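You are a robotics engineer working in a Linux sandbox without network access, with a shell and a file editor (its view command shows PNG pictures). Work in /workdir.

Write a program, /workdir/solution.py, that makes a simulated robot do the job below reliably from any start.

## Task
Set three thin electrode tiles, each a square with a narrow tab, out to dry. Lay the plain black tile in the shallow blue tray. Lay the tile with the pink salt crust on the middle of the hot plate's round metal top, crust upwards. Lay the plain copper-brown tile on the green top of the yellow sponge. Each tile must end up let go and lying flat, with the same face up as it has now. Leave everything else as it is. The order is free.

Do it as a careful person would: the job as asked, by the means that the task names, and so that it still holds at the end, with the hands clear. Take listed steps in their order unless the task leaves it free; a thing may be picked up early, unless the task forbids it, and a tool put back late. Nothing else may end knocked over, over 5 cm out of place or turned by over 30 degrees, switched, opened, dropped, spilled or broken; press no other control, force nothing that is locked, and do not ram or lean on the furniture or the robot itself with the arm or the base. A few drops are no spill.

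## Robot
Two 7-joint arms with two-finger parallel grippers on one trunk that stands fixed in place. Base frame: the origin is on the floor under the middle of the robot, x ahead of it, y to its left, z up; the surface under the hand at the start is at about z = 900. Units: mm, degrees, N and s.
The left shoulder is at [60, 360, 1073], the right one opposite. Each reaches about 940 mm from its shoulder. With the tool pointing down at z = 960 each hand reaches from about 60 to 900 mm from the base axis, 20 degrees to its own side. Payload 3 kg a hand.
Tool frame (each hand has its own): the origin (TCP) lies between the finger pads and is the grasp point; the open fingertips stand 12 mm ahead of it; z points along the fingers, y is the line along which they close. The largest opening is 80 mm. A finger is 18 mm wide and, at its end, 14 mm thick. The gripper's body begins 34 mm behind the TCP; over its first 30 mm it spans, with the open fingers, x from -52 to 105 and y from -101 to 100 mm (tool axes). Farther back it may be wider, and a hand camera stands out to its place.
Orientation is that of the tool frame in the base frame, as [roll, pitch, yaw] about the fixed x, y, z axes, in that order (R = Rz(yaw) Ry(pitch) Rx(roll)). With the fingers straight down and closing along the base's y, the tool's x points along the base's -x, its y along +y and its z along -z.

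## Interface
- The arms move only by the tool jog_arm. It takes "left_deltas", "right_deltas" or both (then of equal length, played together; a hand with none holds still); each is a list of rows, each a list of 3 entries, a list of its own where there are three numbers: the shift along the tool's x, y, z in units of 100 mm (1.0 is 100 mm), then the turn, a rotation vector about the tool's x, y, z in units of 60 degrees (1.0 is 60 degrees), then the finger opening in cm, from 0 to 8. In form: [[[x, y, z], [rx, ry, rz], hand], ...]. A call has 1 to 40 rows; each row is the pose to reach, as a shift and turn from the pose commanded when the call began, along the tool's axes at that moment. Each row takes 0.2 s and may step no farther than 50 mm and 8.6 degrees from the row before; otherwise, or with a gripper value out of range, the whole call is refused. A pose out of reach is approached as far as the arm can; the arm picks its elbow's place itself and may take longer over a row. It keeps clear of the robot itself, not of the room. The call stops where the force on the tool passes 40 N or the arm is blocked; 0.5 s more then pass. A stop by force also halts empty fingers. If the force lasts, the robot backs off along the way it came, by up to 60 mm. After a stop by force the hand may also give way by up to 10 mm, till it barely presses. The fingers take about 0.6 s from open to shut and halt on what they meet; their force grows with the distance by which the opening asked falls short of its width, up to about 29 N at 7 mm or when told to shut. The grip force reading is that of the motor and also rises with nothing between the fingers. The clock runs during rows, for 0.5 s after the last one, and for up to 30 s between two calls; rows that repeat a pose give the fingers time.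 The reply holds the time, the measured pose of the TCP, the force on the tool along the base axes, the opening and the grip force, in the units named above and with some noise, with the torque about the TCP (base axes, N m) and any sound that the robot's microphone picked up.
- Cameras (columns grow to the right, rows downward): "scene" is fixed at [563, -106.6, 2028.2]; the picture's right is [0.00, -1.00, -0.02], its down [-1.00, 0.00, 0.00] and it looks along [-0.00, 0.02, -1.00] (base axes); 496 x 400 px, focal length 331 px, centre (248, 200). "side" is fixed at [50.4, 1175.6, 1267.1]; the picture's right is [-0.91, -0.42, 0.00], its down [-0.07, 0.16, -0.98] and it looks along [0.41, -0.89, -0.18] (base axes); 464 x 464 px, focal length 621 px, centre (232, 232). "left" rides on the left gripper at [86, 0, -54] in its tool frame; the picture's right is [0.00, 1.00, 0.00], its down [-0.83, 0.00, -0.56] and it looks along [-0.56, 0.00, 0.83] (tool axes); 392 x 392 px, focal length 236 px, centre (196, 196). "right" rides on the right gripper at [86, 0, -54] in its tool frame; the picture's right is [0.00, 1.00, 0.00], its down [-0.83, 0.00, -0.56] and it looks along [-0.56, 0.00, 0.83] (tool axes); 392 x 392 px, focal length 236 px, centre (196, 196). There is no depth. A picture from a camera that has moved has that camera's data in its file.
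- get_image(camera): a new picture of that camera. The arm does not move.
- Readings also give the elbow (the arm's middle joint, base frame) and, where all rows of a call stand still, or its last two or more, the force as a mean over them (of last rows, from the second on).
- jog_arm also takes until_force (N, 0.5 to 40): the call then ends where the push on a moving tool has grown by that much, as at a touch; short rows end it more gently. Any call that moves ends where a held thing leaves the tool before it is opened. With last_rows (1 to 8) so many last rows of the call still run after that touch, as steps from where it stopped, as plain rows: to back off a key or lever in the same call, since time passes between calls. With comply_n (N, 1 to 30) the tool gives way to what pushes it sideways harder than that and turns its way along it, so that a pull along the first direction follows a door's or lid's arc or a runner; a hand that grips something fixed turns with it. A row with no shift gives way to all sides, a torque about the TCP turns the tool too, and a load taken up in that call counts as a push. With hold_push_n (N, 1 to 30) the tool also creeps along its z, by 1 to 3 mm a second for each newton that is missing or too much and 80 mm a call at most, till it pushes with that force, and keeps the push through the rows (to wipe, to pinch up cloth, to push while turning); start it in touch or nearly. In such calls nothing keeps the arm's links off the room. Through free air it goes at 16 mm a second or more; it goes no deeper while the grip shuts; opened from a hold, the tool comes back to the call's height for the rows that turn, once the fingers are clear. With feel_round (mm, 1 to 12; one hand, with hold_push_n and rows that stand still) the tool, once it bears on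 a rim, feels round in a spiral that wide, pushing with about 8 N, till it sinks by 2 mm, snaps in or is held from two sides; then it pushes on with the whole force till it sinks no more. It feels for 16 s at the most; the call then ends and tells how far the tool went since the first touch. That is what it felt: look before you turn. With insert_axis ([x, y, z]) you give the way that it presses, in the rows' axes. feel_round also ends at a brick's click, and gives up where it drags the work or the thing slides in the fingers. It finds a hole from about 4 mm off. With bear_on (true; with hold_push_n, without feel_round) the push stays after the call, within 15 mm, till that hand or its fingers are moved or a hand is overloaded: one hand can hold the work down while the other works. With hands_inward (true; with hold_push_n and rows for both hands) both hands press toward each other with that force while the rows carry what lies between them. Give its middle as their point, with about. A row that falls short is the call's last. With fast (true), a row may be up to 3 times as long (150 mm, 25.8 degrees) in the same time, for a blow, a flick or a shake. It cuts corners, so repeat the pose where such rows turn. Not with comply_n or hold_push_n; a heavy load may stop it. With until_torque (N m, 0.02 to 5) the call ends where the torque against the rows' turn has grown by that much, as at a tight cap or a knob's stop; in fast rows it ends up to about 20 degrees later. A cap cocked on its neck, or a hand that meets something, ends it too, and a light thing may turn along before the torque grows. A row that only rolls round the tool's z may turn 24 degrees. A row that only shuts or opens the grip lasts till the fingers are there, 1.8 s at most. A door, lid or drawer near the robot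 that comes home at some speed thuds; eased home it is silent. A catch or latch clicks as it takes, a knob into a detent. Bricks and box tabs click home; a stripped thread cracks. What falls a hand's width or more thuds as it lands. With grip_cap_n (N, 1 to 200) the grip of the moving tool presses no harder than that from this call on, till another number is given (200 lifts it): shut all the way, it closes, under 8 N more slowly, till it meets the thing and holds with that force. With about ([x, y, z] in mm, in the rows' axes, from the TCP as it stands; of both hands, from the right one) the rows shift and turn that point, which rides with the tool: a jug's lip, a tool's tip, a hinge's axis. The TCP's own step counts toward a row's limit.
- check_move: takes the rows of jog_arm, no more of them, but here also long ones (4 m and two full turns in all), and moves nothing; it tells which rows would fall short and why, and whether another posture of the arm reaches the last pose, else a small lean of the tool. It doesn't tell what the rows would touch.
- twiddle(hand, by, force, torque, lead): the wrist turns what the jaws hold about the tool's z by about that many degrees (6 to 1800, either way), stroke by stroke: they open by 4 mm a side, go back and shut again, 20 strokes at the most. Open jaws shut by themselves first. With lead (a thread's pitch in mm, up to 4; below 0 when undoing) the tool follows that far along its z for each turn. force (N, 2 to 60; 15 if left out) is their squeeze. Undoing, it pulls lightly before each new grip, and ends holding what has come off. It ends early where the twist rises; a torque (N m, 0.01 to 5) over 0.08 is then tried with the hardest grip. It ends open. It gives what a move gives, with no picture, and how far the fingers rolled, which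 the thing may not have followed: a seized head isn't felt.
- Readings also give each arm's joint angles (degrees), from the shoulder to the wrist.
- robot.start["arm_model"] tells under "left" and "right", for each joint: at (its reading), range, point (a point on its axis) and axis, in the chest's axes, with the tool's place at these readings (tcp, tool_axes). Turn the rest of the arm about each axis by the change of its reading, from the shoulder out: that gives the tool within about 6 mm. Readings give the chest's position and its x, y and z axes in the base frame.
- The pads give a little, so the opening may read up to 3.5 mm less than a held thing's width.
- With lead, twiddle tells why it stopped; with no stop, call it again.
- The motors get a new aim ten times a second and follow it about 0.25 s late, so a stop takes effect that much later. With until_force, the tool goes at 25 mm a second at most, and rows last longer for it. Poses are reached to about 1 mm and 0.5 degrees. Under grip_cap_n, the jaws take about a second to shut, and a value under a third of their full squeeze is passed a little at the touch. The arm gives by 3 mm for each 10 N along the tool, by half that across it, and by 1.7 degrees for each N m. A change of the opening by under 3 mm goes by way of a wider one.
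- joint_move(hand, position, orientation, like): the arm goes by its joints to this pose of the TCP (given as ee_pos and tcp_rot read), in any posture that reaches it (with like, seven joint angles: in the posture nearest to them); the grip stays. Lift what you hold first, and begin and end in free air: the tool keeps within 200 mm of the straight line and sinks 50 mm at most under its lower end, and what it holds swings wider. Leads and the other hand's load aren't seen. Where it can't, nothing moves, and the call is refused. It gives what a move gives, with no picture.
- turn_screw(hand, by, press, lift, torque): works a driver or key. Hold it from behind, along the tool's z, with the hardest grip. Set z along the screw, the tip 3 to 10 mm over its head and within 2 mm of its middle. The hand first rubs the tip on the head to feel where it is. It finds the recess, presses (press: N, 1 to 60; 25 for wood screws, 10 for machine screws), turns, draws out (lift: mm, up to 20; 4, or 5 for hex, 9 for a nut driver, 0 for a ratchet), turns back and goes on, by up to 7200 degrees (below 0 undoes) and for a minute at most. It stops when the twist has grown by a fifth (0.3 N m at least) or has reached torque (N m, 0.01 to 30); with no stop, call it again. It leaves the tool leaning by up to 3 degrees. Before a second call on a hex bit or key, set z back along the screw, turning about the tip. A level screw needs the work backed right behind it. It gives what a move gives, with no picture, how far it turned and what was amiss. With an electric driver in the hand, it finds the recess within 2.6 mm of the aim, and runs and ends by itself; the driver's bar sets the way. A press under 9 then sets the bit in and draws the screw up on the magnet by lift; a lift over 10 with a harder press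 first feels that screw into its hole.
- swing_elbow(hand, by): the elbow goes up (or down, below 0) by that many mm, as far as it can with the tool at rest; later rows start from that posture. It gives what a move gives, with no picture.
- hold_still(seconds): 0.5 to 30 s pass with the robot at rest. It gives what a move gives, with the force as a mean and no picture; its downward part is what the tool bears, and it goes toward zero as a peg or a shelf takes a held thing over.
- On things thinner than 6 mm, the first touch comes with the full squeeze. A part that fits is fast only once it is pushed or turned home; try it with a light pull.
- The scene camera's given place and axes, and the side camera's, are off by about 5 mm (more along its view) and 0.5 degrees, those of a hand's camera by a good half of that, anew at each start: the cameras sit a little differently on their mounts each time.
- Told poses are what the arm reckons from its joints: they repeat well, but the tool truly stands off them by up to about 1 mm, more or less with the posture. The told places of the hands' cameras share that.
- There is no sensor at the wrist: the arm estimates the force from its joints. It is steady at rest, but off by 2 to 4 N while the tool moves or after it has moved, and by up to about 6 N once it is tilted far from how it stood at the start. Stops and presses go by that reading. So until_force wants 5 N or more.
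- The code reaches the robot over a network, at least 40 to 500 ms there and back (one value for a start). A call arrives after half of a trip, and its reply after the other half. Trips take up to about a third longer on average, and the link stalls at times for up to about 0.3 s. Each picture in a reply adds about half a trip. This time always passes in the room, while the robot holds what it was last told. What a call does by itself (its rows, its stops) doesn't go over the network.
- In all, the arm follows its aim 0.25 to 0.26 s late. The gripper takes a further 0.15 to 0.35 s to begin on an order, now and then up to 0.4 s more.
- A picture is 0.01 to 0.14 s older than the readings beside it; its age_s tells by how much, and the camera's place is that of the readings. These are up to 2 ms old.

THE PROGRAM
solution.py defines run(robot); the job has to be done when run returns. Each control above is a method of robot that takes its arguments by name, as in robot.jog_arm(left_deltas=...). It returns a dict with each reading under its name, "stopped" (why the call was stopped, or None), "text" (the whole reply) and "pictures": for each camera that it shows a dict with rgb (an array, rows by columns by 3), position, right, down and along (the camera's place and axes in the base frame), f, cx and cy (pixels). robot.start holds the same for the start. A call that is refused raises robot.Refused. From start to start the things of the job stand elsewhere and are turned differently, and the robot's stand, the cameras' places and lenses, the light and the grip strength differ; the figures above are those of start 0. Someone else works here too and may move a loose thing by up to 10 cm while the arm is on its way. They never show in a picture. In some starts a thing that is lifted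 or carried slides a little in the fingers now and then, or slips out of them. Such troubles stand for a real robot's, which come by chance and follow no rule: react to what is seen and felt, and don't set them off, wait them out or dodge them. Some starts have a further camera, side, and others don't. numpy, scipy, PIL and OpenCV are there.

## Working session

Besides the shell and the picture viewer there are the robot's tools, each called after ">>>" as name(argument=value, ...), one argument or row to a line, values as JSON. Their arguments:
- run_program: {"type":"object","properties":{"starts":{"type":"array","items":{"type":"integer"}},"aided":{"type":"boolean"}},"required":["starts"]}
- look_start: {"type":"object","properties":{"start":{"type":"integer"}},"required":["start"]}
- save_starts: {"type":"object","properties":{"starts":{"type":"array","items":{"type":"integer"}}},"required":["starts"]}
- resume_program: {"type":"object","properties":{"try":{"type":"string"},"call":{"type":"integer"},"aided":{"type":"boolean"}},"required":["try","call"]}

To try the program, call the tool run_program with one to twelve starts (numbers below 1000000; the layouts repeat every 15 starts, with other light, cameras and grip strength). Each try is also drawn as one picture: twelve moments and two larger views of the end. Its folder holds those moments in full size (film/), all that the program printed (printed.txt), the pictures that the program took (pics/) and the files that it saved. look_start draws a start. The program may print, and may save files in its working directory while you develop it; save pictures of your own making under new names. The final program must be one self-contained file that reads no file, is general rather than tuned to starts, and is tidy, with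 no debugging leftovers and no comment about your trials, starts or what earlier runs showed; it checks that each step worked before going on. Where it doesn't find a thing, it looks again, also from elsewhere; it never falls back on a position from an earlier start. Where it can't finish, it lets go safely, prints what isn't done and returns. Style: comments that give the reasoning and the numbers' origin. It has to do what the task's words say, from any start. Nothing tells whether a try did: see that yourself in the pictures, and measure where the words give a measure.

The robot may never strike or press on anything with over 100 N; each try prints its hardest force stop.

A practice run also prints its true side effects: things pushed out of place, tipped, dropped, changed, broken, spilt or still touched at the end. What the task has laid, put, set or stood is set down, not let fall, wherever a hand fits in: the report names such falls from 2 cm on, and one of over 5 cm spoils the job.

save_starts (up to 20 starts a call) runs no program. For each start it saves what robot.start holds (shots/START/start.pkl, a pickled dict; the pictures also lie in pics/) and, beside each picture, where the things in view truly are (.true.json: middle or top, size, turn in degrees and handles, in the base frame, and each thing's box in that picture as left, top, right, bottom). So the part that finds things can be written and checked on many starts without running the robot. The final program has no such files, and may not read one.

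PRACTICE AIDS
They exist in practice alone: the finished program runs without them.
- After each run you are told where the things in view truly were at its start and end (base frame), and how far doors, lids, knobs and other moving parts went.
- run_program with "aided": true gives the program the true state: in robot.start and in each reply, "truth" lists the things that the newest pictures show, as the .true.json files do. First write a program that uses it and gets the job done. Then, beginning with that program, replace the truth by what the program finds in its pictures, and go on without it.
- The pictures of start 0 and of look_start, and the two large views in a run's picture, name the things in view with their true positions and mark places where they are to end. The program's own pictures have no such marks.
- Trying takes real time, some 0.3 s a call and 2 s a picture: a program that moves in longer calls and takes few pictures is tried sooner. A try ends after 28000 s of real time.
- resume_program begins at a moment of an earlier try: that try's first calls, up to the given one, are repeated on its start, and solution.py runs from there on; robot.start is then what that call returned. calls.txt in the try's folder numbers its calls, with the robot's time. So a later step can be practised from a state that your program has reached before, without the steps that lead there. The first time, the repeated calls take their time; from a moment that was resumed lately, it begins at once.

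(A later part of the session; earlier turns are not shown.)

```bash
cd /workdir; cat src/p6_job.py; cat src/t_debug.py src/t_black.py
```

```text
class Stuck(Exception):
    """The step in hand cannot be finished."""


STATIONS = ([(300, y, -30, 0) for y in (450, 320, 190, 60)]
            + [(420, y, -25, turn) for y, turn in ((60, 70), (190, -70), (320, 70), (450, -70))]
            + [(540, y, -12, 0) for y in (450, 320, 190, 60)]
            + [(650, y, 0, -35) for y in (40, 170, 300, 430)]
            + [(650, y, -10, 35) for y in (370, 240, 110, -20)])
THINGS = (BLACK, SALT, COPPER, TRAY, SPONGE, PLATE)
TARGETS = {COPPER: SPONGE, SALT: PLATE, BLACK: TRAY}


def window(pose, half):
    return Grid(pose[0] - half, pose[1] - half, 2, (half, half))


def shift_between(a, b, period=360):
    return np.linalg.norm(a[:2] - b[:2]) + 0.7 * abs(wrap(a[5] - b[5], period))


class Job:
    def __init__(self, robot):
        self.robot = robot
        self.arms = [Arm(robot, hand) for hand in HANDS]
        self.poses = {}
        self.room = None
        self.load = None          # the tile in the hand and the hold on it

    # Seeing

    def picture(self, arm):
        hidden = finger_shapes(arm.pose, arm.gap)
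        if self.load:
            tile, hold = self.load
            hidden.append(placed(np.pad(oblong(70, 70), ((0, 0), (0, 1))), held_at(arm.pose, hold)))
        return View(self.robot.get_image(camera=arm.hand)["pictures"][arm.hand], hidden)

    def view(self, arm):
        view = self.picture(arm)
        view.prepare(arm.mount, arm.grey)
        return view

    def sweep(self):
        views = []
        for arm in self.arms:
            self.take_turn(arm)
            own = []
            for x, y, pitch, turn in STATIONS:
                arm.move(np.array([x, y * arm.side, BENCH + 250, 180, pitch, 180 + turn * arm.side]), wait=1, opening=80)
                own.append(self.picture(arm))
            arm.mount = calibrate(own)
            arm.grey = np.median(np.concatenate([v.rgb[v.clear > 0][::50] for v in own]), 0)
            for view in own:
                view.prepare(arm.mount, arm.grey)
            views += own
        return views

    def detect(self, thing, views, grid, top, least=0.3):
        score, pose = search(thing, views, grid, top)
        if score < least:
            return False
        pose, share = refine(thing, views, pose)
        if share > 0.5:
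            self.poses[thing] = pose
        return share > 0.5

    def survey(self):
        for _ in range(2):
            views = self.sweep()
            found = [self.detect(thing, views, AREA, BENCH + thing.height) for thing in THINGS]
            if all(found):
                break
        self.room = Room(views, self.poses)

    def look(self, arm, thing, least=0.2):
        """One picture from where the hand is; true if it shows the thing, whose pose is then renewed."""
        return self.detect(thing, [self.view(arm)], window(self.poses[thing], 130), self.poses[thing][2], least)

    def locate(self, thing, top=None):
        """Look at the thing from a few sides, then farther round, then all over the bench."""
        top = top or BENCH + thing.height
        for count, distance, half in ((2, 180, 150), (5, 240, 250)):
            arm = self.arm_for(self.poses[thing])
            views = [self.view(arm) for pose in viewpoints(arm, self.room, self.poses[thing], count, distance, self.balls(80))
                     if self.travel(arm, pose, 80)]
            if views and self.detect(thing, views, window(self.poses[thing], half), top):
                return
        if not self.detect(thing, self.sweep(), AREA, top):
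            raise Stuck(f"the {thing.name} is not to be seen")

    # Moving

    def arm_for(self, pose):
        return self.arms[int(pose[1] < -20)]

    def balls(self, opening):
        if not self.load:
            return hand_balls(opening)
        tile, hold = self.load
        rim = (tile.outline[::4] * [1, 1, 0, 0])[:, :3]
        return np.r_[hand_balls(opening), np.pad((rim - hold[:3]) @ axes_of(hold), ((0, 0), (0, 1)), constant_values=2)]

    def park(self, arm):
        rest = np.array([330, 520 * arm.side, BENCH + 250, 180, 0, 180])
        if np.abs(arm.pose - rest).max() > 10 and not (self.room and self.go(arm, rest)):
            arm.move(raised(arm.pose, max(0, rest[2] - arm.pose[2])), rest)
        arm.straighten()

    def take_turn(self, arm):
        self.park(self.arms[1 - self.arms.index(arm)])

    def go(self, arm, goal):
        for path in routes(arm, self.room, goal, self.balls(arm.gap), 15 if self.load else 50)[:6]:
            if arm.reaches(path):
                return arm.move(*path, step=25 if self.load else 45, wait=1)
        return False

    def travel(self, arm, goal, opening=None):
        self.take_turn(arm)
        if opening is not None and opening != arm.opening:
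            arm.move(arm.pose, opening=opening, grip_cap_n=200)
        if self.go(arm, goal):
            return True
        if not self.load:
            self.park(arm)
        return self.go(arm, goal)

    def lower(self, arm, goal, beyond=0):
        """Straight down to the goal, ending at a touch; gives how far above it the hand stopped."""
        for _ in range(2):
            if shift_between(arm.pose, goal) > 0.5:
                arm.move(raised(goal, arm.pose[2] - goal[2]), step=20, wait=1)
        for _ in range(2):
            last = [raised(goal, z) for z in np.arange(min(8, arm.pose[2] - goal[2] - 1), -beyond, -2)]
            arm.move(*last, raised(goal, -beyond), step=8, until_force=6)
            if not arm.stop or arm.pose[2] - goal[2] < 3:
                break
        return arm.pose[2] - goal[2]

    def rise(self, arm, height=HOVER):
        arm.move(raised(arm.pose, height), step=12, wait=1)

    def hover(self, arm, thing, hand_pose, opening):
        """Go over a thing and look; false if it is not where the move was planned for."""
        planned = self.poses[thing]
        if not self.travel(arm, raised(hand_pose, HOVER + thing.hollow), opening):
            return False
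        if not self.look(arm, thing):
            self.locate(thing)
            return shift_between(planned, self.poses[thing], thing.period) < 6 and self.travel(arm, raised(hand_pose, HOVER + thing.hollow), opening)
        return shift_between(planned, self.poses[thing], thing.period) < 6

    # Handling

    def slide(self, thing, plan):
        arm = plan.arm
        if not self.hover(arm, thing, compose(plan.track[0], plan.hold), plan.opening):
            return
        start = self.poses[thing].copy()
        start[5] = plan.track[0, 5] + wrap(start[5] - plan.track[0, 5], thing.period)
        if abs(self.lower(arm, compose(start, plan.hold), 5)) < 4:
            track = in_steps(plan.track, 15, 5)
            for part in np.array_split(track, int(np.ceil(len(track) / 9))):
                hands = compose(part, plan.hold)
                hands[:, 2] = arm.pose[2]
                moved = arm.move(*hands, hold_push_n=10)
                self.poses[thing] = held_at(arm.pose, plan.hold) * [1, 1, 0, 1, 1, 1] + [0, 0, start[2], 0, 0, 0]
                if not (moved and self.look(arm, thing, 0.05) and shift_between(part[-1], self.poses[thing], thing.period) < 15):
                    break
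        self.rise(arm, HOVER + thing.hollow)
        if not self.look(arm, thing):
            self.locate(thing)

    def pick(self, arm, tile, grip, hold):
        if not self.hover(arm, tile, arm.unwound(compose(self.poses[tile], hold)), 80):
            return False
        goal = compose(self.poses[tile], hold)
        goal[5] = arm.pose[5] + wrap(goal[5] - arm.pose[5])
        arm.move(arm.pose, opening=grip.opening)
        if self.lower(arm, goal, 0 if grip.depth else 4) < 2.5:
            arm.move(arm.pose, opening=0, grip_cap_n=5, wait=6)
            arm.move(arm.pose, grip_cap_n=200, wait=2)
            if -5 < arm.gap - grip.width < 2:
                self.load = tile, hold_of(self.poses[tile], arm.pose)
                self.rise(arm, 16 + grip.depth)
                return self.holding(arm, grip)
            arm.move(arm.pose, opening=grip.opening)
        self.rise(arm)
        self.locate(tile)
        return False

    def holding(self, arm, grip):
        tile, hold = self.load
        self.poses[tile] = held_at(arm.pose, hold)
        if -5 < arm.gap - grip.width < 2:
            return True
        self.load = None
        self.rise(arm)
        self.locate(tile)
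        return False

    def release(self, arm, grip):
        self.load = None
        arm.move(arm.pose, opening=grip.opening, wait=2)
        self.rise(arm, 40)

    def set_aside(self, arm, grip):
        """Put the tile in the hand down on a free patch, where its tab can be taken."""
        (tile, hold), room = self.load, self.room
        floor, target = room.floor(tile), self.poses[TARGETS[tile]]

        def score(trials):
            spots = np.insert(trials, [2, 2, 2], [BENCH + tile.height, 0, 0], 1)
            hands = arm.unwound(compose(spots, hold))
            free = np.min([sample(floor, AREA.index(spots)[:, ::-1]).clip(max=100) - 75,
                           room_over(arm, room, hands, hand_balls(grip.opening)),
                           BY_TAB.worth(self.arm_for(target), room, tile, spots, 0 * trials[:, 0], 0)], 0)
            return (free - np.linalg.norm((hands - arm.pose) * [1, 1, 0, 0, 0, 1], axis=1) / 60
                    - np.linalg.norm((spots - target)[:, :2], axis=1) / 60)

        (x, y, yaw), _ = evolve(score, [room.edge + 75, -400, 0], [room.edge + 230, 400, 360])
        goal = arm.unwound(compose(flat(x, y, BENCH + tile.height, yaw), hold))
        arrived = self.travel(arm, raised(goal, 16))
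        if self.holding(arm, grip):
            self.lower(arm, goal if arrived else raised(arm.pose, goal[2] - arm.pose[2]), 1)
            self.poses[tile] = held_at(arm.pose, hold)
            self.poses[tile][2] = BENCH + tile.height
            self.release(arm, grip)
            self.locate(tile)

    def bed(self, tile, yaw):
        """The pose in which a tile is to lie on its target."""
        target = TARGETS[tile]
        pose = self.poses[target]
        yaw = pose[5] + np.round((yaw - pose[5]) / target.period) * target.period
        return compose(flat(*pose[:2], pose[2] - target.hollow + tile.height, yaw),
                       flat(-18.5 if target is TRAY else -10, 0, 0, 0))

    def lay(self, arm, grip):
        (tile, hold), target = self.load, TARGETS[self.load[0]]
        hold = raised(hold, grip.depth)
        above = 14 + target.hollow
        for distance in (50, 50, 110, 0, 160):
            beds = np.array([self.bed(tile, yaw) for yaw in range(0, 360, 15)])
            hands = arm.unwound(compose(beds, hold))
            lookouts = raised(hands + compose(beds * [0, 0, 0, 0, 0, 1], flat(-distance, 0, 0, 0)) * [1, 1, 0, 0, 0, 0], above)
            worth = np.minimum(room_over(arm, self.room, hands, HAND_BALLS, target),
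                               2 * room_for(arm, self.room, lookouts, self.balls(10)))
            best = np.argmax(worth - np.abs(hands[:, 5] - arm.pose[5]) / 20)
            planned = self.poses[target]
            arrived = self.travel(arm, lookouts[best])
            if not self.holding(arm, grip):
                return
            if arrived and self.look(arm, target) and shift_between(planned, self.poses[target], target.period) < 8:
                bed = self.bed(tile, beds[best, 5])
                goal = compose(bed, hold)
                goal[5] = arm.pose[5] + wrap(goal[5] - arm.pose[5])
                if self.lower(arm, goal, 1) < 4:
                    self.poses[tile] = bed
                    return self.release(arm, grip)
                self.rise(arm, above)
        self.set_aside(arm, grip)
        self.locate(target)

    # The job

    def at_edge(self, tile):
        x, yaw = self.poses[tile][[0, 5]]
        return 15 < x - self.room.edge < 31 and abs(wrap(yaw - 180)) < 14

    def bring_to_edge(self, tile, carrier):
        room = self.room
        for _ in range(10):
            if self.at_edge(tile) and OVER_EDGE.best(carrier, room, tile)[0] > 5:
                return
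            x, yaw = room.edge + 24 - self.poses[tile][0], wrap(180 - self.poses[tile][5])

            def plan(*ignore):
                return max((plan_slide(arm, room, tile, [x, -250, yaw - 4], [x, 250, yaw + 4],
                                       lambda goals: OVER_EDGE.worth(carrier, room, tile, goals, 0 * goals[:, 0], 0), ignore)
                            for arm in self.arms), key=lambda p: p.worth + 6 * (p.arm is carrier))

            best = plan()
            if best.worth < 8:
                way = plan(TRAY)
                if way.worth > best.worth + 4:
                    self.clear_way(tile, way.track)
                    continue
            if best.worth < 2:
                break
            self.slide(tile, best)
        raise Stuck("it could not be slid to the bench's edge")

    def clear_way(self, tile, track):
        way = cKDTree(placed(tile.outline * [1, 1, 0, 0], track)[..., :2].reshape(-1, 2))
        self.tray_home = self.poses[TRAY] if self.tray_home is None else self.tray_home

        def off_the_way(goals):
            return way.query(placed(TRAY.outline[::3] * [1, 1, 0, 0], goals)[..., :2])[0].min(1) - 5

        self.slide_tray([-160, -160, -20], [160, 160, 20], off_the_way)

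    def slide_tray(self, low, high, worth):
        plan = plan_slide(self.arm_for(self.poses[TRAY]), self.room, TRAY, low, high, worth)
        if plan.worth > 0:
            self.slide(TRAY, plan)

    def put_tray_back(self):
        for _ in range(3):
            if self.tray_home is not None and shift_between(self.tray_home, self.poses[TRAY], 180) > 8:
                way = (self.tray_home - self.poses[TRAY])[[0, 1, 5]]
                way[2] = wrap(way[2], 180)
                self.slide_tray(way, way, lambda goals: np.full(len(goals), 25))
        self.tray_home = None

    def fetch(self, tile):
        """One attempt at taking a tile and laying it on its target."""
        carrier = self.arm_for(self.poses[TARGETS[tile]])
        grip = BY_TAB if tile is BLACK else OVER_EDGE
        if grip is OVER_EDGE:
            self.bring_to_edge(tile, carrier)
        worth, hold = grip.best(carrier, self.room, tile)
        if worth > 15 or grip is OVER_EDGE:
            if self.pick(carrier, tile, grip, hold):
                self.lay(carrier, grip)
            return
        (worth, hold), arm = max(((BY_SIDES.best(arm, self.room, tile), arm) for arm in self.arms), key=lambda o: o[0][0])
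        if worth < 5:
            raise Stuck("there is no room for the hand round it")
        if self.pick(arm, tile, BY_SIDES, hold):
            self.set_aside(arm, BY_SIDES)

    def laid(self, tile):
        bed = self.bed(tile, self.poses[tile][5])
        return abs(self.poses[tile][2] - bed[2]) < 3 and np.linalg.norm(self.poses[tile][:2] - bed[:2]) < 12

    def work(self):
        self.tray_home = None
        self.survey()
        for tile in TARGETS:
            try:
                for _ in range(8):
                    if not self.laid(tile):
                        self.fetch(tile)
            except Stuck as trouble:
                print(f"Not done: the {tile.name}; {trouble}.")
            self.put_tray_back()
        for arm in self.arms:
            self.park(arm)


def run(robot):
    Job(robot).work()


import time as _t, pickle as _pk, traceback as _tb
_L = open('log.txt', 'w'); _D = [0]; _S = {'truth': {}, 'n': 0, 't': 0}; _P = []
np.set_printoptions(suppress=True, linewidth=200, precision=1)
_N = {'black tile': 'graphite electrode', 'salt tile': 'salt-crusted titanium electrode', 'copper tile': 'copper electrode', 'blue tray': 'parts tray', 'sponge': 'sponge'}
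def _f(a):
    if isinstance(a, Thing): return a.name.split()[0]
    if isinstance(a, Arm): return a.hand[0]
    if isinstance(a, Grip): return 'grip%d/%d' % (a.width, a.depth)
    if isinstance(a, Slide): return 'slide(%s %.0f to %s hold %s)' % (a.arm.hand[0], a.worth, _f(a.track[-1]), _f(a.hold))
    if isinstance(a, np.ndarray): return '[' + ' '.join('%.0f' % v for v in a) + ']' if a.ndim == 1 else 'arr'
    if isinstance(a, float): return '%.2f' % a
    if isinstance(a, tuple): return '(' + ','.join(map(_f, a)) + ')'
    if isinstance(a, (list, Job, Room, Grid)) or callable(a): return ''
    return str(a)
def _log(*a): print('%4.0f' % _S['t'], ' ' * _D[0], *a, file=_L, flush=True)
def _err(thing, pose):
    t = _S['truth'].get(_N.get(thing.name))
    if not t: return ''
    c = np.array(t['centre'], float); y = t.get('yaw', 0)
    if thing.height < 5: y -= 90; c[:2] -= 18.5 * np.array([np.cos(np.radians(y)), np.sin(np.radians(y))])
    return 'err %.1f %.1f %.1f z%.1f' % (pose[0] - c[0], pose[1] - c[1], wrap(pose[5] - y, 90 if thing is SPONGE else thing.period), c[2])
def _wrap(owner, name, head=True, extra=None):
    f = owner[name] if isinstance(owner, dict) else getattr(owner, name)
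    def g(*a, **k):
        text = name + ' ' + ' '.join(filter(None, map(_f, a)))
        if head: _log(text)
        _D[0] += 1
        try: r = f(*a, **k)
        finally: _D[0] -= 1
        if not head or r is not None: _log(*(['='] if head else [text, '=']), _f(r), extra(a, r) if extra else '')
        return r
    if isinstance(owner, dict): owner[name] = g
    else: setattr(owner, name, g)
for _n in 'survey locate slide pick set_aside lay bring_to_edge clear_way put_tray_back fetch release verify close_look free_up'.split():
    if hasattr(Job, _n): _wrap(Job, _n)
_wrap(Job, 'go', False, lambda a, r: 'q4 %.0f' % a[1].joints[3])
_wrap(Job, 'lower', False, lambda a, r: a[1].stop and 'touch')
_wrap(Job, 'holding', False, lambda a, r: a[1].gap)
_wrap(Grip, 'best', False); _wrap(globals(), 'plan_slide', False)
_search = search
def search(*a):
    r = _search(*a); _S['score'] = r[0]
    if r[0] < .3: _log('search', _f(a[0]), len(a[1]), '#%d' % _S['n'], '%.2f' % r[0])
    return r
_refine = refine
def refine(thing, views, pose, *a, **k):
    r = _refine(thing, views, pose, *a, **k); _log('refine', _f(thing), len(views), '#%d' % _S['n'], _f(r[0]), '%.2f/%.2f' % (_S['score'], r[1]), _err(thing, r[0]))
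    if len(views) < 9: _P.append((_S['n'], thing.name, [(v.rgb, v.matrix, v.clear, v.position, v.lens) for v in views], pose, r))
    return r
class _Robot:
    def __init__(s, r): s.r = r; s.start = r.start; s.Refused = r.Refused
    def __getattr__(s, n):
        def g(**k):
            r = getattr(s.r, n)(**k); _S['t'] = r.get('time_s', _S['t']); _S['n'] += n == 'get_image'
            tr = r.get('truth')
            if tr: _S['truth'].update({t['name']: t for t in (tr['things'] if isinstance(tr, dict) else tr)})
            if n == 'check_move' and 'fall short' in r['text']: _log('CHECK', r['text'][:160])
            if n == 'joint_move': _log('JOINT', k['hand'], np.round(k['like']), r[k['hand'] + '_joint angles'])
            if r.get('stopped') and 'as much as' not in r['stopped']: _log('STOP', r['stopped'][:90])
            return r
        return g
_Room = Room.__init__
def _room(self, views, poses):
    _Room(self, views, poses); _pk.dump((self.edge, self.wall, self.heights.astype('f2'), {t.name: p for t, p in poses.items()}), open('room.pkl', 'wb'))
    _pk.dump([(v.rgb, v.lens, v.told, v.position, v.axes, v.matrix, np.packbits(v.clear), v.grey) for v in views], open('views.pkl', 'wb'))
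Room.__init__ = _room
_pic = Job.picture
def _picture(self, arm):
    v = _pic(self, arm); pass
    if self.load: _log('inhand', _err(self.load[0], held_at(arm.pose, self.load[1])), 'exp z%.1f' % (held_at(arm.pose, self.load[1])[2] - self.load[0].height / 2), 'tilt', _S['truth'].get(_N[self.load[0].name], {}).get('tilt'))
    return v
Job.picture = _picture
_run = run
def run(robot):
    try: _run(_Robot(robot))
    except Exception: _log(_tb.format_exc()); print(_tb.format_exc()[-300:])
    _pk.dump(_P, open('looks.pkl', 'wb'))


TARGETS = {BLACK: TRAY}
_release = Job.release
def _rel(self, arm, grip):
    _release(self, arm, grip)
    if grip is BY_TAB:
        for p in viewpoints(arm, self.room, self.poses[TRAY], 4, 130, hand_balls(80)):
            self.travel(arm, p, 80); self.look(arm, TRAY); self.look(arm, BLACK)
        _log(_S['truth']['graphite electrode'], _S['truth']['parts tray'])
Job.release = _rel
```

```bash
cd /workdir; cat src/p2_view.py src/p3_find.py src/p4_map.py
```

```text
class View:
    def __init__(self, picture, hidden=()):
        self.rgb = picture["rgb"]
        self.lens = np.array([[picture["f"], 0, picture["cx"] - 0.5],
                              [0, picture["f"], picture["cy"] - 0.5], [0, 0, 1]])
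        axes = np.array([picture[k] for k in ("right", "down", "along")], float)
        self.told = np.array(picture["position"], float), Rotation.from_matrix(axes).as_matrix()
        self.correct(np.zeros(6))
        self.clear = np.zeros(self.rgb.shape[:2], np.uint8)
        self.clear[2:-2, 2:-2] = 1
        for points in hidden:
            self.hide(points)

    def hide(self, points):
        cv2.fillConvexPoly(self.clear, cv2.convexHull(self.project(points).round().astype(np.int32)), 0)

    def prepare(self, mount, grey):
        self.correct(mount)
        self.grey, self.edges = grey, edges(self)

    def correct(self, mount):
        position, axes = self.told
        self.position = position + mount[:3] @ axes
        self.axes = Rotation.from_rotvec(mount[3:], degrees=True).as_matrix() @ axes
        self.matrix = self.lens @ np.c_[self.axes, -self.axes @ self.position]

    def project(self, points):
        matrix = self.matrix.astype(points.dtype)
        q = points @ matrix[:, :3].T + matrix[:, 3]
        return q[..., :2] / np.maximum(q[..., 2:], 1)

    def rays(self, pixels):
        return unit(np.c_[pixels, np.ones(len(pixels))] @ np.linalg.inv(self.matrix[:, :3]).T)

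    def onto(self, image, grid, z):
        """An image of this view laid onto a grid (rows along x) in the level plane at z."""
        plane = [[0, grid.cell, grid.x], [grid.cell, 0, grid.y], [0, 0, z], [0, 0, 1]]
        return cv2.warpPerspective(image, self.matrix @ plane, grid.shape[::-1],
                                   flags=cv2.INTER_LINEAR | cv2.WARP_INVERSE_MAP)


@dataclass
class Grid:
    x: float
    y: float
    cell: float
    shape: tuple

    def index(self, points):
        return (points[..., :2] - [self.x, self.y]) / self.cell

    def places(self):
        return np.moveaxis(np.indices(self.shape), 0, -1) * self.cell + [self.x, self.y]


def sample(image, pixels):
    """Bilinear look-up at any array of pixels; zero outside the image."""
    flat = pixels.reshape(-1, 2).astype(np.float32)
    padded = np.r_[flat, np.zeros((-len(flat) % 4096, 2), np.float32)].reshape(-1, 4096, 2)
    values = cv2.remap(image, padded, None, cv2.INTER_LINEAR)
    return values.reshape(-1, *image.shape[2:])[:len(flat)].reshape(pixels.shape[:-1] + image.shape[2:])


def finger_shapes(pose, gap):
    """Corner points of the two fingers, a little enlarged, to blank them in a picture."""
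    return [placed(np.array([(x, side * (gap / 2 + y), z) for x in (-14, 14)
                             for y, z in ((-4, 16), (19, 16), (-4, -22), (34, -34))]), pose)
            for side in (-1, 1)]


def calibrate(views):
    sift = cv2.SIFT_create(900, contrastThreshold=0.012)
    marks = [sift.detectAndCompute(cv2.cvtColor(v.rgb, cv2.COLOR_RGB2GRAY), v.clear) for v in views]
    # OpenCV's SIFT gives its points a quarter pixel too far right and down.
    marks = [(v, np.array([k.pt for k in keys]) - 0.25, looks)
             for v, (keys, looks) in zip(views, marks) if len(keys) > 1]
    pairs = []
    for (a, u, a_looks), (b, v, b_looks) in combinations(marks, 2):
        matches = [(m.queryIdx, m.trainIdx) for m, rival in cv2.BFMatcher().knnMatch(a_looks, b_looks, 2)
                   if m.distance < 0.75 * rival.distance]
        if len(matches) < 6:
            continue
        u, v = u[np.array(matches)[:, 0]], v[np.array(matches)[:, 1]]
        points = cv2.triangulatePoints(a.matrix, b.matrix, u.T, v.T)
        points = (points[:3] / points[3]).T
        good = (np.abs(points[:, 2] - BENCH - 40) < 65) & (np.linalg.norm(a.project(points) - u, axis=1) < 8)
        if good.sum() >= 6:
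            pairs.append((a, b, u[good], v[good]))

    def misses(mount):
        for view in views:
            view.correct(mount)
        gaps = [unit(np.cross(a.rays(u), b.rays(v))) @ (a.position - b.position) for a, b, u, v in pairs]
        return np.concatenate(gaps + [mount / [3, 3, 3, 0.3, 0.3, 0.3]])

    mount = np.zeros(6)
    for scale in (3, 0.7):
        mount = least_squares(misses, mount, loss="cauchy", f_scale=scale).x
    return mount


def polygon(corners, margin):
    """Points and outward normals along the sides of a counter-clockwise polygon, off its corners."""
    corners, samples = np.array(corners, float), []
    for a, b in zip(corners, np.roll(corners, -1, 0)):
        length, along = np.linalg.norm(b - a), unit(b - a)
        for s in np.linspace(margin, length - margin, round(length / 4)):
            samples.append((*(a + s * along), along[1], -along[0]))
    return np.array(samples)


def oblong(length, width):
    return [(x * length / 2, y * width / 2) for x, y in ((1, -1), (1, 1), (-1, 1), (-1, -1))]


@dataclass(eq=False)
class Thing:
    name: str
    corners: list
    outline: np.ndarray
    height: float
    colour: callable
    period: int = 360
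    hollow: float = 0
    taper: float = 0


def tile(name, thickness, colour):
    corners = [(31, -31), (31, -5), (68, -5), (68, 5), (31, 5), (31, 31), (-31, 31), (-31, -31)]
    return Thing(name, corners, polygon(corners, 3), thickness, colour)


RING = np.array([(np.cos(a), np.sin(a)) for a in np.radians(np.arange(0, 360, 6))])
BLACK = tile("black tile", 3, lambda r, b, v: (v < -0.3) & (np.abs(r) < 0.16) & (np.abs(b) < 0.2))
SALT = tile("salt tile", 1, lambda r, b, v: (r > 0.1) & (r < 0.5) & (b > -0.09) & (b < 0.2))
COPPER = tile("copper tile", 1, lambda r, b, v: ((r > 0.25) & (b < -0.2) & (b > -0.9))
              | ((v > 0.15) & (r - b > 0.2)) | (v > 9))
TRAY = Thing("blue tray", oblong(110, 75), polygon(oblong(109.4, 74.4), 11), 21,
             lambda r, b, v: (r < -0.1) & (b > 0.18), 180, 17, 2)
SPONGE = Thing("sponge", oblong(94, 63), polygon(oblong(94, 63), 8), 32,
               lambda r, b, v: (r < -0.25) & (b < -0.12), 180)
PLATE = Thing("hot plate", 65 * RING, np.c_[65 * RING, RING], 80,
              lambda r, b, v: (np.abs(r) < 0.15) & (np.abs(b) < 0.2), 1)


def colours(view, thing):
    """Where the view shows the thing's colour, judged against the bench's grey."""
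    smooth = cv2.GaussianBlur(view.rgb.astype(np.float32), (0, 0), 1.5)
    red, green, blue = np.moveaxis(np.log((smooth + 4) / (view.grey + 4)), -1, 0)
    value = np.where(smooth[..., :2].min(-1) > 240, 10, (red + green + blue) / 3)
    return thing.colour(red - green, blue - green, value)


def edges(view):
    zoom = np.clip(250 / (view.position[2] - BENCH), 1, 3.5)
    image = cv2.GaussianBlur(np.sqrt(view.rgb.astype(np.float32) + 8), (0, 0), 0.7 * zoom)
    image = image @ np.float32([[1, 1, 1], [1, -1, 0], [0.5, 0.5, -1]]).T
    slope = cv2.Sobel(image, -1, 1, 0) + 1j * cv2.Sobel(image, -1, 0, 1)
    doubled = ndimage.gaussian_filter((slope ** 2).sum(-1), 0.8 * zoom)
    power = ndimage.gaussian_filter((np.abs(slope) ** 2).sum(-1), 0.8 * zoom)
    doubled /= power + 2 * np.median(power)
    rows, columns = np.indices(power.shape)
    across = np.exp(0.5j * np.angle(doubled))
    lines = np.stack([across.real, across.imag, -across.real * columns - across.imag * rows], -1)
    normal = lines @ view.matrix[:, :2] @ [1, 1j]
    level = np.abs(doubled) * np.exp(2j * np.angle(normal))
    x, y, w = view.matrix[:, 2]
    upright = -(doubled * np.exp(-2j * np.angle(x - columns * w + 1j * (y - rows * w)))).real
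    return np.float32(np.stack([level.real, level.imag, upright], -1) * view.clear[..., None])


def flat(x, y, z, yaw):
    return np.array([x, y, z, 0, 0, yaw], float)


def search(thing, views, grid, top):
    """The best match of the thing's outline and colour in a level plane: its score and pose."""
    total = np.zeros((*grid.shape, 4), np.float32)
    for view in views:
        layers = np.dstack([view.edges[..., :2], colours(view, thing) * view.clear, view.clear])
        total += view.onto(layers, grid, top)
    mean = total[..., :3] / (total[..., 3:] + 0.15 * len(views) ** 0.5)
    tint = cv2.blur(mean[..., 2], (round(48 / grid.cell),) * 2)
    lines = cv2.GaussianBlur(mean[..., :2], (0, 0), 0.6)
    half = int(72 / grid.cell)
    best = 0, None
    for yaw in range(0, thing.period, 4):
        points, normals = (thing.outline[:, ::2] + 1j * thing.outline[:, 1::2]).T * np.exp(1j * np.radians(yaw))
        kernel = np.zeros((2 * half + 1,) * 2, np.complex64)
        cells = np.round([points.real / grid.cell, points.imag / grid.cell]).astype(int) + half
        np.add.at(kernel, tuple(cells), normals ** 2 / len(points))
        score = np.minimum(1, tint / 0.6) * sum(
            cv2.filter2D(lines[..., i], -1, part, borderType=cv2.BORDER_CONSTANT)
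            for i, part in enumerate((kernel.real, kernel.imag)))
        if score.max() > best[0]:
            i, j = np.unravel_index(score.argmax(), score.shape)
            best = score.max(), flat(grid.x + i * grid.cell, grid.y + j * grid.cell, top, yaw)
    return best


def trace(thing, view, pose, reach):
    """Edge points found near the outline: which of its points they belong to, and their rays."""
    points, normals = thing.outline[:, :2], thing.outline[:, 2:]
    offsets = np.arange(-reach - 2, reach + 2.1, 0.25)
    eye = (view.position - pose[:3]) @ axes_of(pose)
    foot = (((eye[:2] - points) * normals).sum(1) / eye[2] > thing.taper / thing.height) & (thing is not PLATE)
    marks = np.c_[points - thing.taper * foot[:, None] * normals, -thing.height * foot]
    probes = marks[:, None] + offsets[:, None] * np.pad(normals, ((0, 0), (0, 1)))[:, None]
    pixels = view.project(placed(probes, pose))
    profile = np.log(sample(view.rgb.astype(np.float32), pixels) + 12)
    if thing is TRAY:
        profile = profile[..., 2:] - profile[..., :1]
    pixel_size = np.linalg.norm(eye) / view.lens[0, 0]
    slope = np.linalg.norm(ndimage.gaussian_filter1d(profile, max(2, 2.5 * pixel_size), 1, 1), axis=-1)
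    peak = (slope * np.exp(-(offsets / (1.3 * reach)) ** 2)).argmax(1)
    index = np.arange(len(points))
    seen = sample(view.clear, pixels).min(1) > 0
    good = seen & (np.abs(offsets[peak]) < reach) & (slope[index, peak] * 4 * max(1, pixel_size) > 0.025)
    return marks[good], normals[good], view.rays(pixels[index, peak][good]), seen.sum()


def refine(thing, views, pose, free=(0, 1, 5)):
    """Fit the free entries of the pose to the edges; gives it and the share of outline confirmed."""
    pose, free = pose.copy(), list(free)

    def misses(values, traces):
        pose[free] = values
        axes, gaps = axes_of(pose), []
        for view, (marks, normals, rays, _) in zip(views, traces):
            eye, rays = (view.position - pose[:3]) @ axes, rays @ axes
            hits = eye[:2] + rays[:, :2] * ((marks[:, 2] - eye[2]) / rays[:, 2])[:, None]
            gaps.append(((hits - marks[:, :2]) * normals).sum(1))
        return np.concatenate(gaps)

    for reach in (5, 3, 2):
        traces = [trace(thing, view, pose, reach) for view in views]
        if sum(len(t[0]) for t in traces) < 12:
            return pose, 0
        fit = least_squares(misses, pose[free], args=(traces,), loss="cauchy", f_scale=reach / 5)
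        gaps = misses(fit.x, traces)
    return pose, np.sum(np.abs(gaps) < 1) / sum(t[3] for t in traces)


AREA = Grid(140, -700, 2, (510, 700))
LEVELS = np.arange(BENCH - 9, BENCH + 215, 3)


def texture(view):
    """Per pixel: the brightness slope along the base's x and y and the local contrast, normalised."""
    grey = np.sqrt(view.rgb.astype(np.float32).mean(-1) + 8)
    smooth = cv2.GaussianBlur(grey, (0, 0), 1.0)
    du, dv = cv2.Sobel(smooth, -1, 1, 0) / 8, cv2.Sobel(smooth, -1, 0, 1) / 8
    rows, columns = np.indices(grey.shape)
    slope = np.hypot(du, dv)
    normal = np.stack([du, dv, -du * columns - dv * rows], -1) @ view.matrix[:, :2]
    normal *= (slope / (np.linalg.norm(normal, axis=-1) + 1e-9))[..., None]
    layers = np.dstack([normal, 0.7 * (smooth - cv2.GaussianBlur(grey, (0, 0), 2.2))])
    power = cv2.GaussianBlur((layers ** 2).sum(-1), (0, 0), 1.0)
    noise = np.median(power)
    layers /= np.sqrt(power + 3 * noise)[..., None]
    sharp = (slope ** 2 > 10 * noise) & (slope >= 0.8 * cv2.dilate(slope, np.ones((3, 3))))
    sharp &= cv2.erode(view.clear, np.ones((7, 7))) > 0
    return np.float32(np.dstack([layers, np.ones_like(grey)]) * view.clear[..., None]), sharp


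def edge_cloud(views):
    layers, sharp = zip(*map(texture, views))
    pixels = [np.argwhere(s)[:, ::-1] for s in sharp]
    source = np.concatenate([np.full(len(p), i) for i, p in enumerate(pixels)])
    own = np.concatenate([l[s][:, :3] for l, s in zip(layers, sharp)])
    rays = np.concatenate([v.rays(p) for v, p in zip(views, pixels)])
    eyes = np.array([v.position for v in views])[source]
    slants = rays / np.minimum(rays[:, 2:], -0.05)
    scores = []
    for z in LEVELS:
        total = sum(view.onto(l, AREA, z) for view, l in zip(views, layers))
        votes = sample(total, AREA.index(eyes + slants * (z - eyes[:, 2:]))[:, ::-1])
        scores.append((votes[:, :3] * unit(own)).sum(1) / (votes[:, 3] + 3))
    scores = np.array(scores)
    best, score = scores.argmax(0), scores.max(0)
    rival = np.where(np.abs(np.arange(len(LEVELS))[:, None] - best) > 4, scores, 0).max(0)
    points = eyes + slants * (LEVELS[best][:, None] - eyes[:, 2:])
    good = (score > 0.42) & (rival < 0.8 * score)
    points, source = points[good], source[good]
    near = cKDTree(points * [1, 1, 0.7]).query(points * [1, 1, 0.7], 24, distance_upper_bound=3.5)[1]
    witnesses = np.sort(np.r_[source, -1][near], 1)
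    return points[(np.diff(witnesses, axis=1, prepend=-1) > 0).sum(1) >= 3]


def tangents(view, centres, radius):
    """The two places where a view's sight grazes an upright cylinder (complex x + iy)."""
    towards = np.complex64(view.position[0] + 1j * view.position[1]) - centres
    distance = np.abs(towards) + np.float32(1e-3)
    share = np.minimum(radius / distance, 1)
    across = 1j * np.sqrt(1 - share ** 2)
    points = centres + radius * towards / distance * np.stack([share + across, share - across])
    return np.stack([points.real, points.imag], -1), distance > radius + 50


def side_votes(views, layers, centres, radius):
    total = 0
    for view, layer in zip(views, layers):
        points, aslant = tangents(view, centres, radius)
        total = total + sample(layer, AREA.index(points)[..., ::-1]) * aslant[..., None]
    return (total[..., 0] / (total[..., 1] + 3)).min(0)


def vessel_height(views, centre, radius, vote):
    heights, radii, total = np.arange(10, 264, 4.0), np.arange(8, radius + 3), 0
    for view in views:
        points, aslant = tangents(view, centre, radii)
        points = np.broadcast_arrays(points[..., 0], points[..., 1], BENCH + heights[:, None, None])
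        layer = np.dstack([view.edges[..., 2], view.clear]).astype(np.float32)
        total = total + sample(layer, view.project(np.stack(points, -1))) * aslant[..., None]
    votes = ndimage.uniform_filter1d(total[..., 0] / (total[..., 1] + 2), 5, 0).min(1).max(1)
    witnesses = total[..., 1].mean((1, 2))
    top = 20
    for height in heights[votes > 0.58 * vote]:
        top = height if 0 < height - top <= 28 else top
    if witnesses[7] < 5:
        return 0
    return 290 if top > min(165, 7 * radius) else top + 8


def vessels(views):
    layers = [sum(view.onto(np.dstack([view.edges[..., 2], view.clear]).astype(np.float32), AREA, z)
                  for z in BENCH + np.arange(18, 63, 5)) / 9 for view in views]
    centres = np.complex64(AREA.places()[::2, ::2] @ [1, 1j])
    radii = np.float32(np.arange(12, 42, 3))
    votes = np.array([side_votes(views, layers, centres, r) for r in radii])
    peaks = np.argwhere((votes == ndimage.maximum_filter(votes, 3)) & (votes > 0.18))
    nearby = np.array(list(product(np.arange(-4, 5), repeat=3)))
    trials = (centres[tuple(peaks[:, 1:].T)][:, None] + nearby[:, :2] @ [1, 1j],
              radii[peaks[:, 0]][:, None] + nearby[:, 2] / 2)
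    votes = np.array([side_votes(views, layers, c, r) for c, r in zip(*trials)])
    centres, radii = (t[np.arange(len(peaks)), votes.argmax(1)] for t in trials)
    found = []
    while len(centres):
        votes = side_votes(views, layers, centres, radii)
        best = votes.argmax()
        if votes[best] < 0.22:
            break
        centre, radius = centres[best], radii[best]
        found.append((centre, radius, votes[best]))
        for view, layer in zip(views, layers):
            for point in tangents(view, centre, radius)[0]:
                ends = AREA.index(view.position[:2] + np.outer([0.6, 1.5], point - view.position[:2]))
                cv2.line(layer, *ends[:, ::-1].round().astype(int).tolist(), (0, 0), 5)
        apart = np.abs(centres - centre) > radius + radii - 3
        centres, radii = centres[apart], radii[apart]
    return found


def bench_bounds(views):
    total = sum(v.onto(np.dstack([v.edges[..., 0], v.clear]).astype(np.float32), AREA, BENCH) for v in views)
    x, y = AREA.places()[:, 0, 0], AREA.places()[0, :, 1]
    lines = (total[..., 0] / (total[..., 1] + 2))[:, np.abs(y) < 400].mean(1)
    edge = x[np.argmax(lines * (x < 520))]
    return edge, x[np.argmax(lines * (x > edge + 550))]


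def footprint(corners, pose, margin=0):
    corners = placed(np.pad(np.array(corners, float), ((0, 0), (0, 1))), pose)
    cells = [AREA.index(corners)[:, ::-1].round().astype(np.int32)]
    mask = cv2.fillPoly(np.zeros(AREA.shape, np.uint8), cells, 1)
    return cv2.polylines(mask, cells, True, 1, round(2 * margin / AREA.cell) + 1) > 0


def signed_distance(free):
    return np.float32(ndimage.distance_transform_edt(free) - (ndimage.distance_transform_edt(~free) - 1).clip(0))


class Room:
    VOXEL = 4

    def __init__(self, views, poses):
        self.poses = poses
        self.edge, self.wall = bench_bounds(views)
        x = AREA.places()[..., 0]
        heights = np.zeros(AREA.shape)
        points = edge_cloud(views)
        cells = AREA.index(points).round().astype(int)
        inside = ((cells >= 0) & (cells < AREA.shape)).all(1)
        np.maximum.at(heights, tuple(cells[inside].T), np.maximum(points[inside, 2] - BENCH, 1))
        taken = x < self.edge + 8
        for thing, pose in poses.items():
            if thing is not PLATE:
                heights[footprint(thing.corners, pose, 8 + 0.6 * thing.height)] = 0
                taken |= footprint(thing.corners, pose)
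        heights[x < self.edge + 8] = 0
        cloud = heights.copy()
        for centre, radius, vote in vessels(views):
            disc = footprint((radius + 3) * RING, flat(centre.real, centre.imag, 0, 0))
            if taken[disc].mean() < 0.04:
                height, known = vessel_height(views, centre, radius, vote), cloud[disc].max()
                if np.mean(cloud[disc] > 12) > 0.25 and height < known + 45:
                    height = known
                heights[disc] = np.maximum(heights[disc], height)
        heights[footprint(PLATE.corners, poses[PLATE])] = PLATE.height
        fixed = (x > self.wall - 3) | (heights > 20) & (x > self.wall - 45)
        heights[ndimage.grey_closing(np.logical_or.accumulate(fixed), (1, 55))] = 999
        self.heights = heights
        coarse = ndimage.maximum_filter(heights, 2)[::2, ::2]
        free = coarse[..., None] < np.maximum(np.arange(0, 420, self.VOXEL) - 1, 7)
        self.field = self.VOXEL * signed_distance(free)

    def distance(self, points, skip=None):
        cells = np.moveaxis(points - [AREA.x, AREA.y, BENCH], -1, 0) / self.VOXEL
        distance = ndimage.map_coordinates(self.field, cells, order=1, mode="nearest")
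        for thing in {TRAY, SPONGE} - {skip}:
            local = (points - self.poses[thing][:3]) @ axes_of(self.poses[thing])
            local[..., :2] = np.abs(local[..., :2]) - np.max(thing.corners, 0)
            distance = np.minimum(distance, np.linalg.norm(np.maximum(local, 0), axis=-1))
        return distance

    def clearance(self, poses, balls, skip=None):
        centres = placed(balls, poses)
        body = len(HAND_BALLS)
        over_bench = (centres[..., :body, 2] - balls[:body, 3]).min(-1) - BENCH
        return np.minimum((self.distance(centres, skip) - balls[:, 3]).min(-1), over_bench + 5)

    def floor(self, *skip):
        heights = self.heights.copy()
        for thing, pose in self.poses.items():
            if thing not in skip:
                heights[footprint(thing.corners, pose)] = 99
        return np.minimum(AREA.cell * signed_distance(heights < 7), AREA.cell * signed_distance(heights == 0) + 9)
```

```bash
cd /workdir/runs; cut -c1-150 015_start24/log.txt | head -120
```

```text
   0  survey 
 125   refine black 40 #40 [699 6 903 0 0 259] 0.82/0.79 err 0.9 -1.1 -0.7 z901.0
 125   refine salt 40 #40 [597 134 901 0 0 172] 0.71/0.74 err 1.4 -0.1 -0.1 z900.0
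 125   refine copper 40 #40 [334 -156 901 0 0 17] 0.74/0.89 err -0.1 -0.2 -0.1 z900.0
 125   refine blue 40 #40 [448 92 921 0 0 106] 0.85/0.89 err 2.1 -0.8 0.4 z911.0
 125   refine sponge 40 #40 [455 -452 932 0 0 96] 0.73/0.84 err 0.2 -0.2 5.9 z916.0
 125   refine hot 40 #40 [632 450 980 0 0 -0] 0.72/0.76 
 125  fetch black
 125   best grip10/0 l black = (-1.19,[52 -0 9 180 -0 0]) 
 125   best grip62/0 l black = (6.02,[0 26 9 180 -2 90]) 
 125   best grip62/0 r black = (6.02,[0 26 9 180 -2 90]) 
 125   pick r black grip62/0 [0 26 9 180 -2 90]
 165    go r [725 1 942 180 -2 349] = True q4 69
 165    refine black 1 #41 [698 6 903 0 0 260] 0.65/0.63 err 0.3 -1.2 0.3 z901.0
 173    lower r [724 2 912 180 -2 350] 4 = 0.45 touch
 180    holding r grip62/0 = True 60.9
 180   = True 
 180   set_aside r grip62/0
 184     STOP stopped in row 11 (right hand): the held thing left the tool; the commanded pose is now th
 184    go r [361 -3 929 180 -2 380] = False q4 100
 190    go r [361 -3 929 180 -2 380] = True q4 144
 192     locate black
 200      go r [330 -520 1150 180 0 180] = True q4 146
 202      JOINT right [ -2. -49. -22. 146. -17.  81. -14.] [-2.7, -49.3, -20.9, 146.6, -16.0, 80.9, -14.3]
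 209      go l [363 46 1006 199 -28 211] = True q4 149
 222      go l [354 -73 1016 204 24 -28] = True q4 98
 222      search black 2 #43 0.28
 225      go l [372 -90 1058 202 15 -21] = True q4 96
 229      go l [350 32 1074 167 -18 -54] = True q4 149
 234      go l [402 56 1051 162 23 13] = True q4 137
 239      go l [232 -33 1059 203 -41 -27] = True q4 149
 249      go l [320 84 1053 195 24 126] = True q4 160
 249      search black 5 #48 0.23
 317      go l [330 520 1150 180 0 180] = True q4 147
 319      JOINT left [ -8. -48. -17. 147. -13.  80. -17.] [-8.5, -47.5, -16.8, 146.6, -12.4, 80.0, -17.4]
 377      refine black 40 #88 [668 -50 903 0 0 250] 0.73/0.86 err 0.2 -0.4 -0.4 z901.0
 377    holding r grip62/0 = False 79.5
 377  fetch black
 377   best grip10/0 l black = (7.23,[52 -0 9 180 -0 0]) 
 377   best grip62/0 l black = (14.09,[-0 13 11 180 -14 270]) 
 377   best grip62/0 r black = (20.32,[-0 15 11 180 -21 270]) 
 377   pick r black grip62/0 [-0 15 11 180 -21 270]
 387    go r [681 -55 944 180 -21 160] = True q4 71
 387    refine black 1 #89 [667 -50 903 0 0 250] 0.69/0.97 err 0.1 -0.9 -0.4 z901.0
 393    lower r [681 -56 914 180 -21 160] 4 = 0.30 touch
 400    holding r grip62/0 = True 60.9
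 400   = True 
 400   set_aside r grip62/0
 408    go r [343 -10 931 180 -20 139] = True q4 144
 408    holding r grip62/0 = True 60.9
 413    lower r [343 -10 915 180 -20 139] 1 = 0.10 None
 413    release r grip62/0
 416    locate black
 423     go r [330 -520 1150 180 0 180] = True q4 146
 429     go l [352 57 990 202 -25 210] = True q4 154
 441     go l [368 -48 999 205 22 0] = True q4 103
 441     refine black 2 #91 [333 -1 903 0 0 229] 0.77/0.84 err 1.1 -0.0 0.5 z901.0
 441  fetch black
 441   best grip10/0 l black = (25.00,[52 -0 9 180 0 0]) 
 441   pick l black grip10/0 [52 -0 9 180 0 0]
 453    go l [299 -41 942 180 0 229] = True q4 143
 453    refine black 1 #92 [333 -2 903 0 0 229] 0.74/1.00 err 0.6 -0.8 0.4 z901.0
 461    lower l [299 -41 912 180 0 229] 4 = 0.50 touch
 468    holding l grip10/0 = True 9.0
 468   = True 
 468   lay l grip10/0
 473    go l [452 76 947 180 -0 107] = True q4 139
 473    holding l grip10/0 = True 9.0
 473    inhand err 0.3 1.1 -0.4 z937.0 exp z936.8 tilt 0
 473    refine blue 1 #93 [442 104 921 0 0 99] 0.53/1.00 err 2.1 0.2 0.3 z911.0
 475    go l [444 88 947 180 -0 99] = True q4 141
 475    holding l grip10/0 = True 9.0
 475    inhand err 0.8 1.0 0.2 z937.0 exp z937.1 tilt 1
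 475    refine blue 1 #94 [442 105 921 0 0 99] 0.52/1.00 err 2.1 0.8 0.3 z911.0
 480    lower l [436 138 916 180 -0 99] 1 = -0.20 None
 480    release l grip10/0
 488    go l [442 85 986 176 7 104] = True q4 146
 488    refine blue 1 #95 [457 -13 921 0 0 100] 0.35/0.00 err 21.8 -116.4 -0.1 z911.0
 488    refine black 1 #96 [441 85 907 0 0 100] 0.66/0.97 err 1.6 -0.2 -0.2 z905.0
 488  Traceback (most recent call last):
  File "solution.py", line 1221, in run
    try: _run(_Robot(robot))
         ~~~~^^^^^^^^^^^^^^^
  File "solution.py", line 1144, in run
    Job(robot).work()
    ~~~~~~~~~~~~~~~^^
  File "solution.py", line 1135, in work
    self.fetch(tile)
    ~~~~~~~~~~^^^^^^
  File "solution.py", line 1174, in g
    try: r = f(*a, **k)
             ~^^^^^^^^^
  File "solution.py", line 1116, in fetch
    self.lay(carrier, grip)
    ~~~~~~~~^^^^^^^^^^^^^^^
  File "solution.py", line 1174, in g
    try: r = f(*a, **k)
             ~^^^^^^^^^
  File "solution.py", line 1051, in lay
    return self.release(arm, grip)
           ~~~~~~~~~~~~^^^^^^^^^^^
  File "solution.py", line 1232, in _rel
    self.travel(arm, p, 80); self.look(arm, TRAY); self.look(arm, BLACK)
    ~~~~~~~~~~~^^^^^^^^^^^^
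  File "solution.py", line 913, in travel
    if self.go(arm, goal):
       ~~~~~~~^^^^^^^^^^^
  File "solution.py", line 1174, in g
    try: r = f(*a, **k)
             ~^^^^^^^^^
  File "solution.py", line 906, in go
    return arm.move(*path, step=25 if self.load else 45, wait=1)
           ~~~~~~~~^^^^^^^^^^^^^^^^^^^^^^^^^^^^^^^^^^^^^^^^^^^^^
  File "solution.py", line 176, in move
    reply = self.robot.jog_arm(**self.rows(part), **options)
  File "solution.py", line 1200, in g
    r = getattr(s.r, n)(**k); _S['t'] = r.get('time_s', _S['t']); _S['n'] += n == 'get_image'
           ~~~~~~~~~~~~^^
```

```bash
cd /workdir/runs; for s in 30 22 18; do echo "== $s"; grep -v "^ *[0-9]* *go \|best grip" 015_start$s/log.txt | cut -c1-170 | tail -n +8; done
```

```text
== 30
  98  fetch black
  98   pick r black grip62/0 [-0 -27 10 180 -4 270]
 131    refine black 1 #41 [751 -143 903 0 0 336] 0.32/0.90 err 4.9 3.7 92.3 z901.0
 131   = False 
 131  fetch black
 131   pick r black grip62/0 [10 0 11 180 -15 180]
 135    refine black 1 #42 [745 -147 903 0 0 244] 0.75/1.00 err -1.2 -0.4 0.2 z901.0
 135   = False 
 135  fetch black
 135   pick r black grip62/0 [-0 14 11 180 -17 270]
 138    refine black 1 #43 [745 -147 903 0 0 244] 0.75/1.00 err -1.2 -0.3 0.1 z901.0
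 144    lower r [757 -153 914 180 -17 154] 4 = -0.33 touch
 151    holding r grip62/0 = True 60.7
 151   = True 
 151   set_aside r grip62/0
 157    holding r grip62/0 = True 60.7
 161    lower r [539 4 914 180 -17 148] 1 = 0.20 None
 161    release r grip62/0
 164    locate black
 186     refine black 2 #45 [527 10 903 0 0 238] 0.75/0.81 err -1.7 -0.7 0.4 z901.0
 186  fetch black
 186   pick l black grip10/0 [52 -0 9 180 0 0]
 199    refine black 1 #46 [526 9 903 0 0 238] 0.75/0.82 err -2.6 -1.8 0.3 z901.0
 204    lower l [499 -35 912 180 0 238] 4 = 0.40 touch
 210    holding l grip10/0 = True 9.0
 210   = True 
 210   lay l grip10/0
 213    holding l grip10/0 = True 9.0
 213    inhand err -3.2 -0.5 0.1 z936.0 exp z936.4 tilt 0
 213    refine blue 1 #47 [444 137 921 0 0 12] 0.55/1.00 err -2.4 -1.0 0.2 z911.0
 218    lower l [411 130 916 180 0 192] 1 = 0.00 None
 218    release l grip10/0
 224    refine blue 1 #48 [415 137 921 0 0 12] 0.38/0.63 err -29.5 -6.5 0.5 z911.0
 224    refine black 1 #49 [462 145 907 0 0 191] 0.65/0.96 err -2.2 -0.7 0.3 z905.0
 228    refine blue 1 #50 [444 142 921 0 0 12] 0.51/0.95 err -1.4 -0.6 0.5 z911.0
 228    refine black 1 #51 [463 142 907 0 0 190] 0.43/0.69 err -1.4 -3.7 -0.9 z905.0
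 236    refine blue 1 #52 [443 142 921 0 0 11] 0.53/1.00 err -1.6 -1.4 0.3 z911.0
 236    refine black 1 #53 [465 144 907 0 0 191] 0.70/0.61 err 1.2 -1.1 0.1 z905.0
 246    refine blue 1 #54 [443 143 921 0 0 12] 0.76/0.92 err -1.6 0.2 0.7 z911.0
 246    refine black 1 #55 [462 148 907 0 0 195] 0.50/0.69 err -2.5 2.3 3.8 z905.0
 246    {'name': 'graphite electrode', 'centre': [446.0, 142.0, 905.0], 'size': [62.0, 99.0, 3.0], 'yaw': -79.0, 'tilt': 0, 'foot_top_z': [904.0, 907.0]} {'name': 'parts 
 246  put_tray_back 
== 22
  99  fetch black
  99   pick r black grip62/0 [-0 -26 10 180 -10 270]
 139    refine black 1 #41 [686 -142 903 0 0 62] 0.56/1.00 err -1.8 0.9 0.4 z901.0
 145    lower r [709 -154 913 180 -10 332] 4 = 0.81 touch
 150    holding r grip62/0 = True 60.9
 150   = True 
 150   set_aside r grip62/0
 158    holding r grip62/0 = True 60.9
 160    lower r [463 -119 914 180 -10 340] 1 = -0.40 None
 160    release r grip62/0
 164    locate black
 174     refine black 2 #43 [439 -110 903 0 0 70] 0.78/0.85 err -1.0 -0.2 0.5 z901.0
 174  fetch black
 174   pick l black grip10/0 [52 -0 9 180 -0 0]
 182    JOINT right [ -2. -49. -21. 146. -16.  81. -14.] [-2.7, -49.1, -20.7, 146.1, -15.8, 81.1, -14.4]
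 189    refine black 1 #44 [442 -112 903 0 0 69] 0.68/1.00 err 1.7 -1.4 0.5 z901.0
 194    lower l [460 -63 912 180 0 69] 4 = 0.40 touch
 201    holding l grip10/0 = True 9.0
 201   = True 
 201   lay l grip10/0
 204    holding l grip10/0 = True 9.0
 204    inhand err -0.3 -0.5 0.7 z936.0 exp z935.5 tilt 0
 204    refine blue 1 #45 [368 56 921 0 0 48] 0.55/1.00 err 2.2 -0.8 0.7 z911.0
 208    lower l [391 80 916 180 0 47] 1 = 0.00 None
 208    release l grip10/0
 215    refine blue 1 #46 [381 79 921 0 0 47] 0.38/0.59 err 17.8 18.7 -0.6 z911.0
 215    refine black 1 #47 [354 45 907 0 0 48] 0.68/0.90 err 1.4 -1.0 -0.2 z905.0
 219    refine blue 1 #48 [364 61 921 0 0 47] 0.42/0.84 err 0.7 0.5 -1.2 z911.0
 219    refine black 1 #49 [352 47 907 0 0 47] 0.57/0.71 err -0.6 0.4 -0.6 z905.0
 227    refine blue 1 #50 [368 64 921 0 0 48] 0.59/0.68 err 4.6 4.1 -0.1 z911.0
 227    refine black 1 #51 [354 46 907 0 0 48] 0.70/0.80 err 1.1 -0.7 -0.3 z905.0
 238    refine blue 1 #52 [365 61 921 0 0 48] 0.70/0.87 err 1.5 1.2 -0.1 z911.0
 238    refine black 1 #53 [354 46 907 0 0 48] 0.58/0.89 err 0.9 -0.2 -0.4 z905.0
 238    {'name': 'graphite electrode', 'centre': [365.0, 60.0, 905.0], 'size': [62.0, 99.0, 3.0], 'yaw': 138.0, 'tilt': 0, 'foot_top_z': [904.0, 907.0]} {'name': 'parts t
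 238  put_tray_back 
== 18
  98  fetch black
  98   pick r black grip62/0 [0 24 9 180 -1 90]
 131    refine black 1 #41 [845 9 903 0 0 294] 0.44/0.66 err -20.1 -16.6 178.4 z901.0
 131   = False 
 131  fetch black
 131  put_tray_back 
```

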